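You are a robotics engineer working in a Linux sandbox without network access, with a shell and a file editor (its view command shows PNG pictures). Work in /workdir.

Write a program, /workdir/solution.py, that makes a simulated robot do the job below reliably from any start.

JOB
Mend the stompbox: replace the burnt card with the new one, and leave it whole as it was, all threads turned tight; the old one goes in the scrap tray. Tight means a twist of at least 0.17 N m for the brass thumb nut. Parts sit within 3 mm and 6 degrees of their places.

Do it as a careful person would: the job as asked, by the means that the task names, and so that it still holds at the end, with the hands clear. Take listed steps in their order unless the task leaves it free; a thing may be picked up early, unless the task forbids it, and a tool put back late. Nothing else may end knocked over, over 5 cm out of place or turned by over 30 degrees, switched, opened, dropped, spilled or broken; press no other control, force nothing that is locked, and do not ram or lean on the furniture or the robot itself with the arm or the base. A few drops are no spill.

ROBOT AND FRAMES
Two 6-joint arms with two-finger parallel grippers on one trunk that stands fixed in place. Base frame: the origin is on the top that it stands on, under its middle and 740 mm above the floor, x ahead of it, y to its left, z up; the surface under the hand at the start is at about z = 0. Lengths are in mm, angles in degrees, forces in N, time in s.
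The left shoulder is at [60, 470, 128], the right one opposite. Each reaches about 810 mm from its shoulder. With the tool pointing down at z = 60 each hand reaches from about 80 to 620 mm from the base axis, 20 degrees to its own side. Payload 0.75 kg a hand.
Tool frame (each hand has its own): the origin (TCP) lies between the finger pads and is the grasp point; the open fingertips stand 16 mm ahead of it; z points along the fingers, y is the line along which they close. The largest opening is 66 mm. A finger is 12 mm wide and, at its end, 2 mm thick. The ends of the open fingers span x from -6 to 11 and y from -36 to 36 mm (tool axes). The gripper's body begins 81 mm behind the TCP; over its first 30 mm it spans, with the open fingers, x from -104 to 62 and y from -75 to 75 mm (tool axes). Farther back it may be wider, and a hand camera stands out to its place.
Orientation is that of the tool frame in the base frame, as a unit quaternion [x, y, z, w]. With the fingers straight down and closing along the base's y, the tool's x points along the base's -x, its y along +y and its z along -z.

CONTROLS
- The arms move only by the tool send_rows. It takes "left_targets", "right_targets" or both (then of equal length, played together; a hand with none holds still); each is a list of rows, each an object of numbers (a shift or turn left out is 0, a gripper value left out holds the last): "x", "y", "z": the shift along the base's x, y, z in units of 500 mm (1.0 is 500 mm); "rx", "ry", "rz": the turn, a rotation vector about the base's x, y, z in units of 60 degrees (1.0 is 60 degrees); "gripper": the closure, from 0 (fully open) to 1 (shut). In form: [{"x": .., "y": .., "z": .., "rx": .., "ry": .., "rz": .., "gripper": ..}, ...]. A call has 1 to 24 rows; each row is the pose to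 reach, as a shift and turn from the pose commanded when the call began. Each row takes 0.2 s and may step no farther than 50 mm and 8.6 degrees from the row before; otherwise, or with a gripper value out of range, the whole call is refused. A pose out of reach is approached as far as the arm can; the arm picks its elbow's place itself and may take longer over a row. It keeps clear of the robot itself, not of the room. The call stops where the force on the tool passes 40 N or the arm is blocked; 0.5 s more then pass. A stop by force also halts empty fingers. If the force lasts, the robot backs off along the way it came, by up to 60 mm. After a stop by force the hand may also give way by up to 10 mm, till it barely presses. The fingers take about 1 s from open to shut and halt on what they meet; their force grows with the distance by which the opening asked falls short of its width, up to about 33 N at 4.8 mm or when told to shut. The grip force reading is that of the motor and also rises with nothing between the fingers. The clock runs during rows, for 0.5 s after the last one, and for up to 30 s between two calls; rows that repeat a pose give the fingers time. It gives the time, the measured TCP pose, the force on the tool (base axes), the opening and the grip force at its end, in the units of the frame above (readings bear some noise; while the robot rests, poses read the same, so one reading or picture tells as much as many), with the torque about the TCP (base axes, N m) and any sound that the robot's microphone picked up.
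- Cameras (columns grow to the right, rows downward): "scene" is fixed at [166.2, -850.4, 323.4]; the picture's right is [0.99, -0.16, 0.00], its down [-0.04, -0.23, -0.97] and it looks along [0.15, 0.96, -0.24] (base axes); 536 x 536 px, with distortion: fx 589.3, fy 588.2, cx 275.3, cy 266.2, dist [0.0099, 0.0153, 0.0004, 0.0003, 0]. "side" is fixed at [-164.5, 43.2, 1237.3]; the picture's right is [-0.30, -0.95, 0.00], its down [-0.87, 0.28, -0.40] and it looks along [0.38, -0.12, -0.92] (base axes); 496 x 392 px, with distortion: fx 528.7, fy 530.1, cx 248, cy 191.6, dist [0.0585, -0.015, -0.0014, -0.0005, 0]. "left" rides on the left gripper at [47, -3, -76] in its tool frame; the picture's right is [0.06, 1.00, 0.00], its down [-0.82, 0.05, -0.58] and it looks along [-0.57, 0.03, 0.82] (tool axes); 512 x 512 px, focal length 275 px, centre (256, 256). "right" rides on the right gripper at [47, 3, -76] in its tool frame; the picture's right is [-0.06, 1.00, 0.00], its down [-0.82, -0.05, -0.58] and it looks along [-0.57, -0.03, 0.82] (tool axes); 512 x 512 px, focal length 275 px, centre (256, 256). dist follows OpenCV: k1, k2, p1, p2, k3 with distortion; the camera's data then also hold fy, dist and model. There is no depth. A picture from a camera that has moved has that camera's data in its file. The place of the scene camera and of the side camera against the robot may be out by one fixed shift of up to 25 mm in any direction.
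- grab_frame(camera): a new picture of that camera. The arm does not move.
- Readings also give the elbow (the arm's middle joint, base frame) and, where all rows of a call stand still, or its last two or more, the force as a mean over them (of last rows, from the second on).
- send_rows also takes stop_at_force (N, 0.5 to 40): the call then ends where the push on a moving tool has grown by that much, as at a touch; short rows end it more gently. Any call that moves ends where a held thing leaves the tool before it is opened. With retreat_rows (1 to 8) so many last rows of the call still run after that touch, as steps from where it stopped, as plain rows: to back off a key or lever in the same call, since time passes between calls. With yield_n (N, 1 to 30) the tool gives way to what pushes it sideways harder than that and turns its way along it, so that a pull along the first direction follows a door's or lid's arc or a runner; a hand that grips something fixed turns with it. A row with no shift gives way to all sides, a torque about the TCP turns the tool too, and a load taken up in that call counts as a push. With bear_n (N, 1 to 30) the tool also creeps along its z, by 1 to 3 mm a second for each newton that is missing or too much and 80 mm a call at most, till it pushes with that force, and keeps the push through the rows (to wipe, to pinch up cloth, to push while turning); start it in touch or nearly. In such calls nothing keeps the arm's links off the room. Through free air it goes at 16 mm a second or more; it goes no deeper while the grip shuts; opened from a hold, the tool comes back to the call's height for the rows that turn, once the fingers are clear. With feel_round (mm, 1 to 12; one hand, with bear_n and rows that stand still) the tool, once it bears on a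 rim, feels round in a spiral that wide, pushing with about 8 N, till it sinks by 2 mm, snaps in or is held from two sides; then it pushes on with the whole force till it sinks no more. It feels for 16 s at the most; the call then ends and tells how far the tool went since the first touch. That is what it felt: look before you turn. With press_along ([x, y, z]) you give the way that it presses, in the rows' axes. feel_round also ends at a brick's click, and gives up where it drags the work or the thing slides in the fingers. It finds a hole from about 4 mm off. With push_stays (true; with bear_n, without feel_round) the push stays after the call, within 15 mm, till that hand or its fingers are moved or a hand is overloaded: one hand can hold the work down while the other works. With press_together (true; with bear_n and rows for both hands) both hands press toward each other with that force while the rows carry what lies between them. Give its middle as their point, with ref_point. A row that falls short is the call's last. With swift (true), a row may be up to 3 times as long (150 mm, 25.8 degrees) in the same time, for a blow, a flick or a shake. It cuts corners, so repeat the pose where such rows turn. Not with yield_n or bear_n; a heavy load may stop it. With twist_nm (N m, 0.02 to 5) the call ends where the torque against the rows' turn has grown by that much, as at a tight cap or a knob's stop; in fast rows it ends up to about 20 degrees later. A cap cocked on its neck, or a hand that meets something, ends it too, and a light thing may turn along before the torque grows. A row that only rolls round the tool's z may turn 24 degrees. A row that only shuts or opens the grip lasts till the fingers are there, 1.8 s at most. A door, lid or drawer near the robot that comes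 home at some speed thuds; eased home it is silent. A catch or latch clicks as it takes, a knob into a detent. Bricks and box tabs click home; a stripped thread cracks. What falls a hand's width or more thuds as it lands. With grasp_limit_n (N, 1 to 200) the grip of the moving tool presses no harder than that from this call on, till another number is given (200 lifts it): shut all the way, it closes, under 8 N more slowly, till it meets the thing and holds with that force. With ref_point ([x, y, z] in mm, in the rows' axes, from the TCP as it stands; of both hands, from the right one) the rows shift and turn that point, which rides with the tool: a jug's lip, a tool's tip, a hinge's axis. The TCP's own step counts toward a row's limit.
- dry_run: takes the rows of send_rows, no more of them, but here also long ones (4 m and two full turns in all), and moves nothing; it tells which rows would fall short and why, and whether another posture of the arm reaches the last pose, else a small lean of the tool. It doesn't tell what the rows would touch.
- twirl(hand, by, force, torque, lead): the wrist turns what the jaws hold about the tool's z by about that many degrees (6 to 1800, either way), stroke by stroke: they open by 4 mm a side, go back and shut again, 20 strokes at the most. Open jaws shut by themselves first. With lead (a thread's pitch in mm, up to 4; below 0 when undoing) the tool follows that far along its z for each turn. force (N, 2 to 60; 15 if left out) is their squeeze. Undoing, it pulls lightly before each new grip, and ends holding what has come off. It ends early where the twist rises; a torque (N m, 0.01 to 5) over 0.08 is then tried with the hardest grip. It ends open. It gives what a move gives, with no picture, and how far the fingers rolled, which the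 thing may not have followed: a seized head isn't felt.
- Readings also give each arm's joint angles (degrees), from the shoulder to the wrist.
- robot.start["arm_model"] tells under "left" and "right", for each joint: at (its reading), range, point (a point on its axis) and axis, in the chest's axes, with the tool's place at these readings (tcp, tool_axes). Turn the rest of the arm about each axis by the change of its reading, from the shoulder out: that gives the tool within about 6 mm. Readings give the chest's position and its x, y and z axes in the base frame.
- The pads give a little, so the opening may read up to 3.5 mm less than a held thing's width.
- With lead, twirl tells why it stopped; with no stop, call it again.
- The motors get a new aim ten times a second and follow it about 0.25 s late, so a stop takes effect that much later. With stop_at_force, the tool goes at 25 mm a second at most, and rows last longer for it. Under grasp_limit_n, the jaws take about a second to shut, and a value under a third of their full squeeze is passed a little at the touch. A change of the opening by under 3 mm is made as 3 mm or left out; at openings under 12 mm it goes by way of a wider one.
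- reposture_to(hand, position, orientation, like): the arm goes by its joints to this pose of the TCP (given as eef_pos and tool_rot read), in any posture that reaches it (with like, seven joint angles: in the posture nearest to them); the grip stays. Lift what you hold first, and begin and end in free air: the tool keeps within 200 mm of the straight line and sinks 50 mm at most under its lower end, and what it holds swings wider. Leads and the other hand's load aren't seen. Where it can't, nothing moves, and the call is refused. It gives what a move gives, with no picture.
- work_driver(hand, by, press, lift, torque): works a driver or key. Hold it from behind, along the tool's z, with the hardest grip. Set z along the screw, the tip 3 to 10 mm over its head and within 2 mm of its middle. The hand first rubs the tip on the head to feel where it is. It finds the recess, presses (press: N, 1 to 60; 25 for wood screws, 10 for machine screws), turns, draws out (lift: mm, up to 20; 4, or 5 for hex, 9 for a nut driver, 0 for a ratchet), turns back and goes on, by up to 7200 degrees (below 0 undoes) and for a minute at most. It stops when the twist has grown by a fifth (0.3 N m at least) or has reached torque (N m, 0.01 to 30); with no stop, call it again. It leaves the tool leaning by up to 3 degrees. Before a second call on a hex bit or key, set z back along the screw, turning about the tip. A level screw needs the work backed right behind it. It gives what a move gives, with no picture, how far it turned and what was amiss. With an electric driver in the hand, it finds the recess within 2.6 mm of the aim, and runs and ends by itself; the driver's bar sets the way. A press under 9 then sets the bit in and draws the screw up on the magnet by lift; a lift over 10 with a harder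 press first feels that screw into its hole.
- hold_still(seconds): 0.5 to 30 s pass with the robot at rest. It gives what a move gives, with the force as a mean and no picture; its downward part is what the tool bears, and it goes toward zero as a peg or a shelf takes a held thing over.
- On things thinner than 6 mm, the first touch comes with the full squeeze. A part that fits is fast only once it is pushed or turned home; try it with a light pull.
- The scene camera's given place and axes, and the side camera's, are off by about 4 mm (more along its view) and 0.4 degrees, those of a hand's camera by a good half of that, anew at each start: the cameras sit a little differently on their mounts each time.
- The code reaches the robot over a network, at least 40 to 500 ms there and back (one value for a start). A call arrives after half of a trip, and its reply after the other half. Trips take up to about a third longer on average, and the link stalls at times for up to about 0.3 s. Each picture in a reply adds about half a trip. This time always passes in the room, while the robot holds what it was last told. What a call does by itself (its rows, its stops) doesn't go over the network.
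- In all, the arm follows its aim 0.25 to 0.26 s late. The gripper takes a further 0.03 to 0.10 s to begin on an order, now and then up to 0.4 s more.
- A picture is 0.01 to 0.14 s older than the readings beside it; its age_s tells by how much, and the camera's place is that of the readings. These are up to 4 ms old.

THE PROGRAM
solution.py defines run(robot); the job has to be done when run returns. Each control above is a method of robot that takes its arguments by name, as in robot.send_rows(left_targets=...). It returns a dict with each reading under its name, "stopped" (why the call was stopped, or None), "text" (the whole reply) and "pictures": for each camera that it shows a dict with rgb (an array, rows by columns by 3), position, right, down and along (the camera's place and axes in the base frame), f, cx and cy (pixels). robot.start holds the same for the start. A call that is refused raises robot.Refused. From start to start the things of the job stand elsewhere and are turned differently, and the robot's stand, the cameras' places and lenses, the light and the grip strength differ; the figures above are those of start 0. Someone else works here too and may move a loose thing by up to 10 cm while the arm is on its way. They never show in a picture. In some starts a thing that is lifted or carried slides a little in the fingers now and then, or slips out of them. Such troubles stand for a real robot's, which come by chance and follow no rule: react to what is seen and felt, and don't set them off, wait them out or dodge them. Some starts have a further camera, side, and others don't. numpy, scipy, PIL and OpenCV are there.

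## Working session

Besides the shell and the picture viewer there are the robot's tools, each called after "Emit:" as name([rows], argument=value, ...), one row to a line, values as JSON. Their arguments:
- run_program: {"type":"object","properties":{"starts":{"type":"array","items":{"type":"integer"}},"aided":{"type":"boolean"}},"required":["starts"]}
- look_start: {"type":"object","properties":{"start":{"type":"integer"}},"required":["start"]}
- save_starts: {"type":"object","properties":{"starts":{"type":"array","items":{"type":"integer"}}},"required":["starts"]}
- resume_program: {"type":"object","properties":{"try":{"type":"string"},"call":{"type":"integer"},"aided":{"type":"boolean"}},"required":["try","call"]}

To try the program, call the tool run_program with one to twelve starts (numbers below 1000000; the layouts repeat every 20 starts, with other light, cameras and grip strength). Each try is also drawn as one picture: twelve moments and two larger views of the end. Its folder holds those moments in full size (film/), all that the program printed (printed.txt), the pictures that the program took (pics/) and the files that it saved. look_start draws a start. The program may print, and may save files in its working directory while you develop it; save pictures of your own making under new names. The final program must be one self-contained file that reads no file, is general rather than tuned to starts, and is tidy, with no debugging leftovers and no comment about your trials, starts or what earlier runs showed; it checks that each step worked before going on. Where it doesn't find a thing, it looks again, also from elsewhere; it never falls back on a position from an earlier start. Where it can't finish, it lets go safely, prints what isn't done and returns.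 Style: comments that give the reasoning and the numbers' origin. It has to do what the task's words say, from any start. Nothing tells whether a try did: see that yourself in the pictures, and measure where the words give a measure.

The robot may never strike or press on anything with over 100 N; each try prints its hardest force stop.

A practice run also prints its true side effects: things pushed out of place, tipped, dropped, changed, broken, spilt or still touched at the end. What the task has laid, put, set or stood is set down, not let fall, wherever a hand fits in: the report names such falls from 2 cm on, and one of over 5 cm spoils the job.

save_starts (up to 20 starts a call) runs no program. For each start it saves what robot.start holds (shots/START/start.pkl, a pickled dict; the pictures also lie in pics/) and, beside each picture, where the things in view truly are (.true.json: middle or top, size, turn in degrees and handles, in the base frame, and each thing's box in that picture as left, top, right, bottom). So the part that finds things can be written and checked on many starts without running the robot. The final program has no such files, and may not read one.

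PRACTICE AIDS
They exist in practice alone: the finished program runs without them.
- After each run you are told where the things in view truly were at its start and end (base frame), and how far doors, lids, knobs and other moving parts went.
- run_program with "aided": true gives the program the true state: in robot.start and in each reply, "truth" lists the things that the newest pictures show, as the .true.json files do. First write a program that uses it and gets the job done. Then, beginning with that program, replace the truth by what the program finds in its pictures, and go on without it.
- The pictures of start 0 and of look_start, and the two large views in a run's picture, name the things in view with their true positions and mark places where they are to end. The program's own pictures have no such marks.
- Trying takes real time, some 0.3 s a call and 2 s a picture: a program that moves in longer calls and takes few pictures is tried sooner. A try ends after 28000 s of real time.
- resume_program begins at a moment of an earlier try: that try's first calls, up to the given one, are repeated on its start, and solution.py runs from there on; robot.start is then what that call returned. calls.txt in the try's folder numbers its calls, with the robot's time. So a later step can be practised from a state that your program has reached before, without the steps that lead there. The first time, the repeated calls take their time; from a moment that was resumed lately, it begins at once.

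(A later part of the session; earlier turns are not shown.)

```bash
cd /workdir/tmp; cat > t36.py <<'E'
import pickle,glob,numpy as np
np.set_printoptions(suppress=True,linewidth=200,precision=2)
for d in sorted(glob.glob('/workdir/runs/030_*')):
  J0=pickle.load(open(d+'/jl.pkl','rb'))
  for side in ('left','right'):
    J=[j for j in J0 if j[9] and j[0]<200 and j[1]==side and np.abs(j[3]-j[4]).max()<5]
    if len(J)<15: continue
    res=np.array([j[3]-j[4] for j in J]); lead=np.array([j[5] for j in J]); le=np.array([j[6] for j in J])
    o=[]
    for k in range(6):
        m=np.abs(lead[:,k])==1
        A=np.c_[lead[m,k],np.ones(m.sum())]; c=np.linalg.lstsq(A,(res+le)[m,k],rcond=None)[0]
        o.append('%5.2f/%5.2f/%4.2f'%(c[0],c[1],np.std((res+le)[m,k]-A@c)))
    print(d[-7:],side[0],len(J),' | '.join(o))
J=pickle.load(open('/workdir/runs/030_start3/jl.pkl','rb'))
for j in J:
    if 140<j[0]<200: print(j[0],j[1][0],'d',(j[3]-j[2])[1:3],'q',j[3][1:3],'res',(j[3]-j[4])[1:3],'lead',j[5][1:3],'learnt',j[6][1:3],'half',j[7][1:3],'miss',j[8][:3],j[9])
E
python t36.py
```

```text
_start0 r 74  0.12/-0.00/0.14 |  0.01/ 0.09/0.14 |  0.02/-0.13/0.19 | -0.04/ 0.06/0.11 |  0.01/ 0.01/0.18 |  0.07/-0.03/0.16
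_start1 l 39  0.14/-0.09/0.07 |  0.05/ 0.12/0.19 |  0.01/-0.06/0.25 |  0.01/-0.05/0.08 |  0.05/-0.01/0.27 |  0.05/-0.03/0.14
_start1 r 15 -0.02/ 0.04/0.08 | -0.03/ 0.05/0.25 |  0.07/-0.15/0.28 | -0.02/ 0.01/0.07 |  0.05/ 0.07/0.23 |  0.11/ 0.02/0.13
start10 l 24  0.13/-0.00/0.09 | -0.02/ 0.02/0.24 | -0.03/ 0.03/0.24 |  0.01/-0.06/0.09 | -0.07/-0.03/0.12 |  0.07/ 0.03/0.19
start10 r 53  0.05/ 0.02/0.11 |  0.02/ 0.06/0.16 |  0.01/-0.16/0.28 | -0.05/ 0.05/0.11 | -0.05/ 0.03/0.18 |  0.03/ 0.02/0.14
start11 l 15 -0.02/-0.00/0.19 |  0.07/ 0.09/0.18 | -0.11/-0.04/0.24 |  0.05/-0.08/0.06 | -0.13/ 0.01/0.14 |  0.01/ 0.17/0.16
start11 r 41  0.10/-0.09/0.23 | -0.01/ 0.04/0.18 | -0.02/-0.13/0.30 |  0.02/-0.03/0.14 | -0.04/ 0.03/0.22 |  0.11/-0.09/0.19
start12 l 20  0.05/-0.09/0.16 | -0.08/ 0.04/0.23 | -0.06/-0.05/0.35 |  0.03/ 0.03/0.13 |  0.09/-0.04/0.24 |  0.06/-0.04/0.22
start12 r 73  0.16/ 0.01/0.13 | -0.08/ 0.13/0.28 |  0.03/-0.21/0.38 | -0.03/ 0.04/0.11 | -0.01/-0.05/0.32 |  0.13/ 0.02/0.18
_start3 l 65  0.12/ 0.03/0.17 | -0.06/ 0.12/0.28 |  0.07/-0.24/0.30 |  0.01/ 0.05/0.15 |  0.03/ 0.03/0.20 |  0.02/ 0.02/0.21
_start3 r 26  0.17/ 0.07/0.18 | -0.10/-0.00/0.36 | -0.06/ 0.23/0.49 | -0.01/ 0.11/0.11 | -0.07/-0.23/0.29 | -0.03/ 0.02/0.19
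_start4 l 38  0.07/ 0.01/0.18 | -0.01/ 0.02/0.18 |  0.02/ 0.00/0.21 | -0.03/-0.02/0.10 |  0.00/ 0.00/0.23 | -0.00/ 0.02/0.24
_start4 r 42  0.06/-0.03/0.26 | -0.02/ 0.04/0.22 |  0.03/-0.18/0.32 |  0.00/ 0.03/0.08 |  0.02/ 0.07/0.25 |  0.06/-0.05/0.31
_start5 l 38  0.17/-0.04/0.12 | -0.00/ 0.01/0.24 |  0.01/-0.15/0.22 |  0.01/-0.00/0.12 |  0.03/ 0.00/0.14 |  0.06/ 0.06/0.18
_start5 r 40  0.09/-0.02/0.18 | -0.04/ 0.11/0.18 | -0.01/-0.21/0.25 |  0.01/ 0.01/0.11 | -0.03/ 0.12/0.24 | -0.00/-0.04/0.18
_start6 l 25 -0.04/ 0.08/0.24 |  0.01/ 0.11/0.15 | -0.01/-0.10/0.26 |  0.01/ 0.05/0.18 |  0.00/ 0.04/0.17 |  0.05/ 0.11/0.23
_start6 r 49  0.03/ 0.04/0.14 | -0.07/ 0.13/0.21 | -0.05/-0.17/0.33 | -0.00/-0.01/0.09 | -0.03/-0.00/0.26 |  0.06/ 0.09/0.21
_start7 l 49  0.07/-0.03/0.19 |  0.02/ 0.11/0.16 |  0.10/-0.11/0.17 | -0.01/ 0.02/0.09 | -0.01/ 0.02/0.19 | -0.02/-0.07/0.24
_start7 r 25  0.03/ 0.08/0.16 | -0.15/-0.02/0.26 | -0.01/ 0.04/0.45 | -0.05/-0.01/0.10 | -0.03/ 0.03/0.35 |  0.05/ 0.10/0.15
_start8 l 22  0.13/-0.05/0.08 | -0.00/ 0.06/0.09 |  0.01/-0.05/0.15 |  0.01/ 0.00/0.04 |  0.06/ 0.02/0.20 |  0.02/-0.07/0.15
141 l d [ 0.03 -0.01] q [29.35 82.81] res [ 0.09 -0.06] lead [ 0.29 -0.11] learnt [ 0.3  -0.29] half [0.77 0.42] miss [-0.22  0.84  0.41] True
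142 l d [ 0.09 -0.06] q [29.35 82.81] res [ 0.05 -0.01] lead [ 0.72 -0.53] learnt [ 0.3  -0.29] half [0.77 0.42] miss [ 0.18 -0.16  0.41] True
145 l d [-1.06 -1.26] q [28.32 81.42] res [-0.62  0.03] lead [-1. -1.] learnt [ 0.3  -0.29] half [0.77 0.42] miss [-0.1 -0.5 -5. ] True
147 l d [-3.28 -4.46] q [25.63 76.91] res [-0.44  0.38] lead [-1. -1.] learnt [ 0.1  -0.29] half [0.77 0.42] miss [ 0.73 -1.47 -1.69] True
148 l d [-0.58 -1.8 ] q [25.49 74.73] res [-0.23  0.05] lead [-1. -1.] learnt [-0.01 -0.23] half [0.77 0.42] miss [ 0.5  -0.8  -1.64] True
149 l d [ 1.62 -2.95] q [27.34 71.73] res [-0.29  0.04] lead [ 1. -1.] learnt [-0.06 -0.22] half [0.78 0.42] miss [-2.85 -0.45 -2.24] True
150 l d [1.92 5.58] q [29.54 77.27] res [0.01 0.14] lead [1. 1.] learnt [-0.14 -0.21] half [0.78 0.42] miss [-0.95  0.05  0.76] True
152 l d [1.52 1.94] q [31.06 79.03] res [ 0.15 -0.24] lead [1. 1.] learnt [-0.14 -0.18] half [0.78 0.42] miss [-1.17  1.35  0.08] True
153 l d [ 0.15 -0.24] q [31.06 79.03] res [ 0.08 -0.19] lead [ 1. -1.] learnt [-0.11 -0.22] half [0.78 0.42] miss [-1.07  0.85 -0.22] True
154 l d [ 0.08 -0.19] q [31.06 79.03] res [ 0.15 -0.25] lead [ 0.71 -1.  ] learnt [-0.09 -0.26] half [0.78 0.42] miss [-0.67  0.05  0.08] True
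155 l d [0.14 0.16] q [31.05 79.44] res [0.05 0.13] lead [1. 1.] learnt [-0.09 -0.29] half [0.78 0.42] miss [-0.4 -0.8  1.1] False
156 l d [0.2  0.29] q [31.19 79.6 ] res [ 0.2  -0.34] lead [1. 1.] learnt [-0.09 -0.29] half [0.78 0.42] miss [-0.5  0.7  0. ] False
157 l d [ 0.34 -0.18] q [31.34 79.76] res [ 0.38 -0.27] lead [ 1. -1.] learnt [-0.09 -0.29] half [0.78 0.42] miss [-0.3  0.1  1.9] False
158 l d [ 0.52 -0.11] q [31.48 79.92] res [ 0.43 -0.12] lead [ 1.   -0.93] learnt [-0.09 -0.29] half [0.78 0.42] miss [-0.1 -0.6  3.1] False
159 l d [0.58 0.03] q [31.63 80.07] res [ 0.46 -0.27] lead [1.   0.25] learnt [-0.09 -0.29] half [0.78 0.42] miss [0.1 0.3 2.6] False
160 l d [ 0.61 -0.12] q [31.78 80.22] res [ 0.29 -0.16] lead [ 1.   -0.99] learnt [-0.09 -0.29] half [0.78 0.42] miss [ 0.  -1.1  1.7] False
161 l d [ 0.44 -0.01] q [31.93 80.37] res [0.1  0.11] lead [ 1.   -0.09] learnt [-0.09 -0.29] half [0.78 0.42] miss [ 0.1 -0.3  1.4] False
162 l d [0.25 0.25] q [32.08 80.51] res [0.28 0.21] lead [1. 1.] learnt [-0.09 -0.29] half [0.78 0.42] miss [ 0.2 -0.4  3.4] False
163 l d [0.44 0.35] q [32.24 80.66] res [0.5  0.23] lead [1. 1.] learnt [-0.09 -0.29] half [0.78 0.42] miss [ 0.1 -0.9  5.4] False
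164 l d [-0.  0.] q [31.74 80.42] res [-0.04  0.07] lead [-0.  0.] learnt [-0.09 -0.29] half [0.79 0.42] miss [ 0.1 -0.2  0. ] False
166 l d [-2.05 -2.55] q [29.75 77.72] res [ 0.52 -0.32] lead [-1. -1.] learnt [-0.09 -0.29] half [0.79 0.42] miss [-0.3 -0.8  2.9] True
168 l d [-1.38 -2.76] q [27.85 75.26] res [ 0.65 -0.52] lead [-1. -1.] learnt [ 0.06 -0.38] half [0.79 0.42] miss [-0.37  1.9   2.9 ] True
169 l d [-58.3   48.42] q [-31.11 124.19] res [ 0.29 -0.1 ] lead [-1.  1.] learnt [ 0.21 -0.49] half [0.32 0.42] miss [0.3 0.4 0.5] True
170 r d [ 76.9  -79.26] q [45.49 45.42] res [-1.4   1.98] lead [ 1. -1.] learnt [ 0.55 -0.32] half [0.95 0.42] miss [ 1.18  3.33 -3.4 ] True
171 r d [-1.18  4.75] q [45.72 48.19] res [ 0.42 -0.49] lead [-1.  1.] learnt [-0.26  0.49] half [0.95 0.42] miss [0.18 1.13 1.9 ] True
173 r d [ 3.5  -1.75] q [49.17 46.12] res [-0.04 -0.58] lead [ 1. -1.] learnt [-0.07  0.27] half [0.94 0.42] miss [-2.96  0.87 -3.35] True
174 r d [-0.04 -0.58] q [49.17 46.12] res [0.02 0.51] lead [-0.31 -1.  ] learnt [-0.08  0.08] half [0.94 0.42] miss [0.14 3.17 3.05] True
175 r d [0.02 0.51] q [49.17 46.12] res [-0.06  0.14] lead [0.17 1.  ] learnt [-0.08  0.21] half [0.94 0.42] miss [-2.56  0.17  0.05] True
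176 r d [-0.06  0.14] q [49.17 46.12] res [ 0.18 -0.84] lead [-0.49  1.  ] learnt [-0.08  0.24] half [0.94 0.42] miss [-0.86  0.47 -2.55] True
178 r d [-0.04 -0.48] q [49.53 45.48] res [ 0.44 -0.65] lead [-0.36 -1.  ] learnt [-0.08  0.08] half [0.94 0.42] miss [-2.95  0.41  1.07] True
179 r d [ 0.44 -0.65] q [49.53 45.48] res [-0.12  0.45] lead [ 1. -1.] learnt [-0.08 -0.03] half [0.94 0.42] miss [-1.95  1.31  0.97] True
180 r d [-0.12  0.45] q [49.53 45.48] res [-0.06  0.3 ] lead [-1.  1.] learnt [-0.12  0.04] half [0.94 0.42] miss [0.75 1.51 1.07] True
181 r d [-0.06  0.3 ] q [49.53 45.48] res [0.  0.2] lead [-0.53  1.  ] learnt [-0.13  0.08] half [0.94 0.42] miss [0.05 0.71 1.07] True
183 r d [-0.41  0.94] q [49.6  45.28] res [ 0.08 -0.08] lead [-1.  1.] learnt [-0.13  0.11] half [0.94 0.42] miss [-0.25  0.18  0.41] True
185 r d [0.45 3.48] q [50.43 47.9 ] res [ 0.51 -0.15] lead [1. 1.] learnt [-0.11  0.1 ] half [0.94 0.42] miss [ 0.3  -0.77  4.3 ] True
186 r d [ 0.51 -0.15] q [50.43 47.9 ] res [-0.07  0.36] lead [ 1. -1.] learnt [-0.02  0.08] half [0.94 0.42] miss [1.2  0.03 1.1 ] True
187 r d [-0.07  0.36] q [50.43 47.9 ] res [-0.06  0.38] lead [-0.55  1.  ] learnt [-0.03  0.13] half [0.94 0.42] miss [1.3  0.43 1.3 ] True
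188 r d [-0.06  0.38] q [50.43 47.9 ] res [0.02 0.23] lead [-0.5  1. ] learnt [-0.03  0.18] half [0.94 0.42] miss [1.4  0.53 1.4 ] True
190 r d [-1.07  2.41] q [49.76 49.18] res [-0.31  0.75] lead [-1.  1.] learnt [-0.03  0.21] half [0.94 0.42] miss [1.44 1.63 0.78] True
191 r d [-0.31  0.75] q [49.76 49.18] res [-0.12  0.42] lead [-1.  1.] learnt [-0.09  0.31] half [0.94 0.42] miss [0.94 1.33 1.08] True
192 r d [-0.12  0.42] q [49.76 49.18] res [ 0.12 -0.3 ] lead [-1.  1.] learnt [-0.11  0.36] half [0.94 0.42] miss [ 0.54  0.33 -0.32] True
194 r d [-0.46  0.87] q [49.57 49.54] res [ 0.1  -0.19] lead [-1.  1.] learnt [-0.09  0.32] half [0.94 0.42] miss [0.39 0.61 0.24] True
196 r d [-0.3   0.65] q [49.49 49.7 ] res [ 0.72 -0.29] lead [-1.  1.] learnt [-0.07  0.3 ] half [0.94 0.42] miss [ 0.01 -0.67  5.58] True
197 r d [ 0.72 -0.29] q [49.49 49.7 ] res [-0.02 -0.38] lead [ 1. -1.] learnt [0.03 0.26] half [0.94 0.42] miss [ 0.31 -0.67 -2.22] True
198 r d [-0.02 -0.38] q [49.49 49.7 ] res [-0.02  0.1 ] lead [-0.15 -1.  ] learnt [0.03 0.21] half [0.94 0.42] miss [0.91 0.83 0.48] True
199 r d [-0.02  0.1 ] q [49.49 49.7 ] res [-0.   -0.29] lead [-0.19  0.86] learnt [0.03 0.23] half [0.94 0.42] miss [ 0.11 -1.97 -1.82] True
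```

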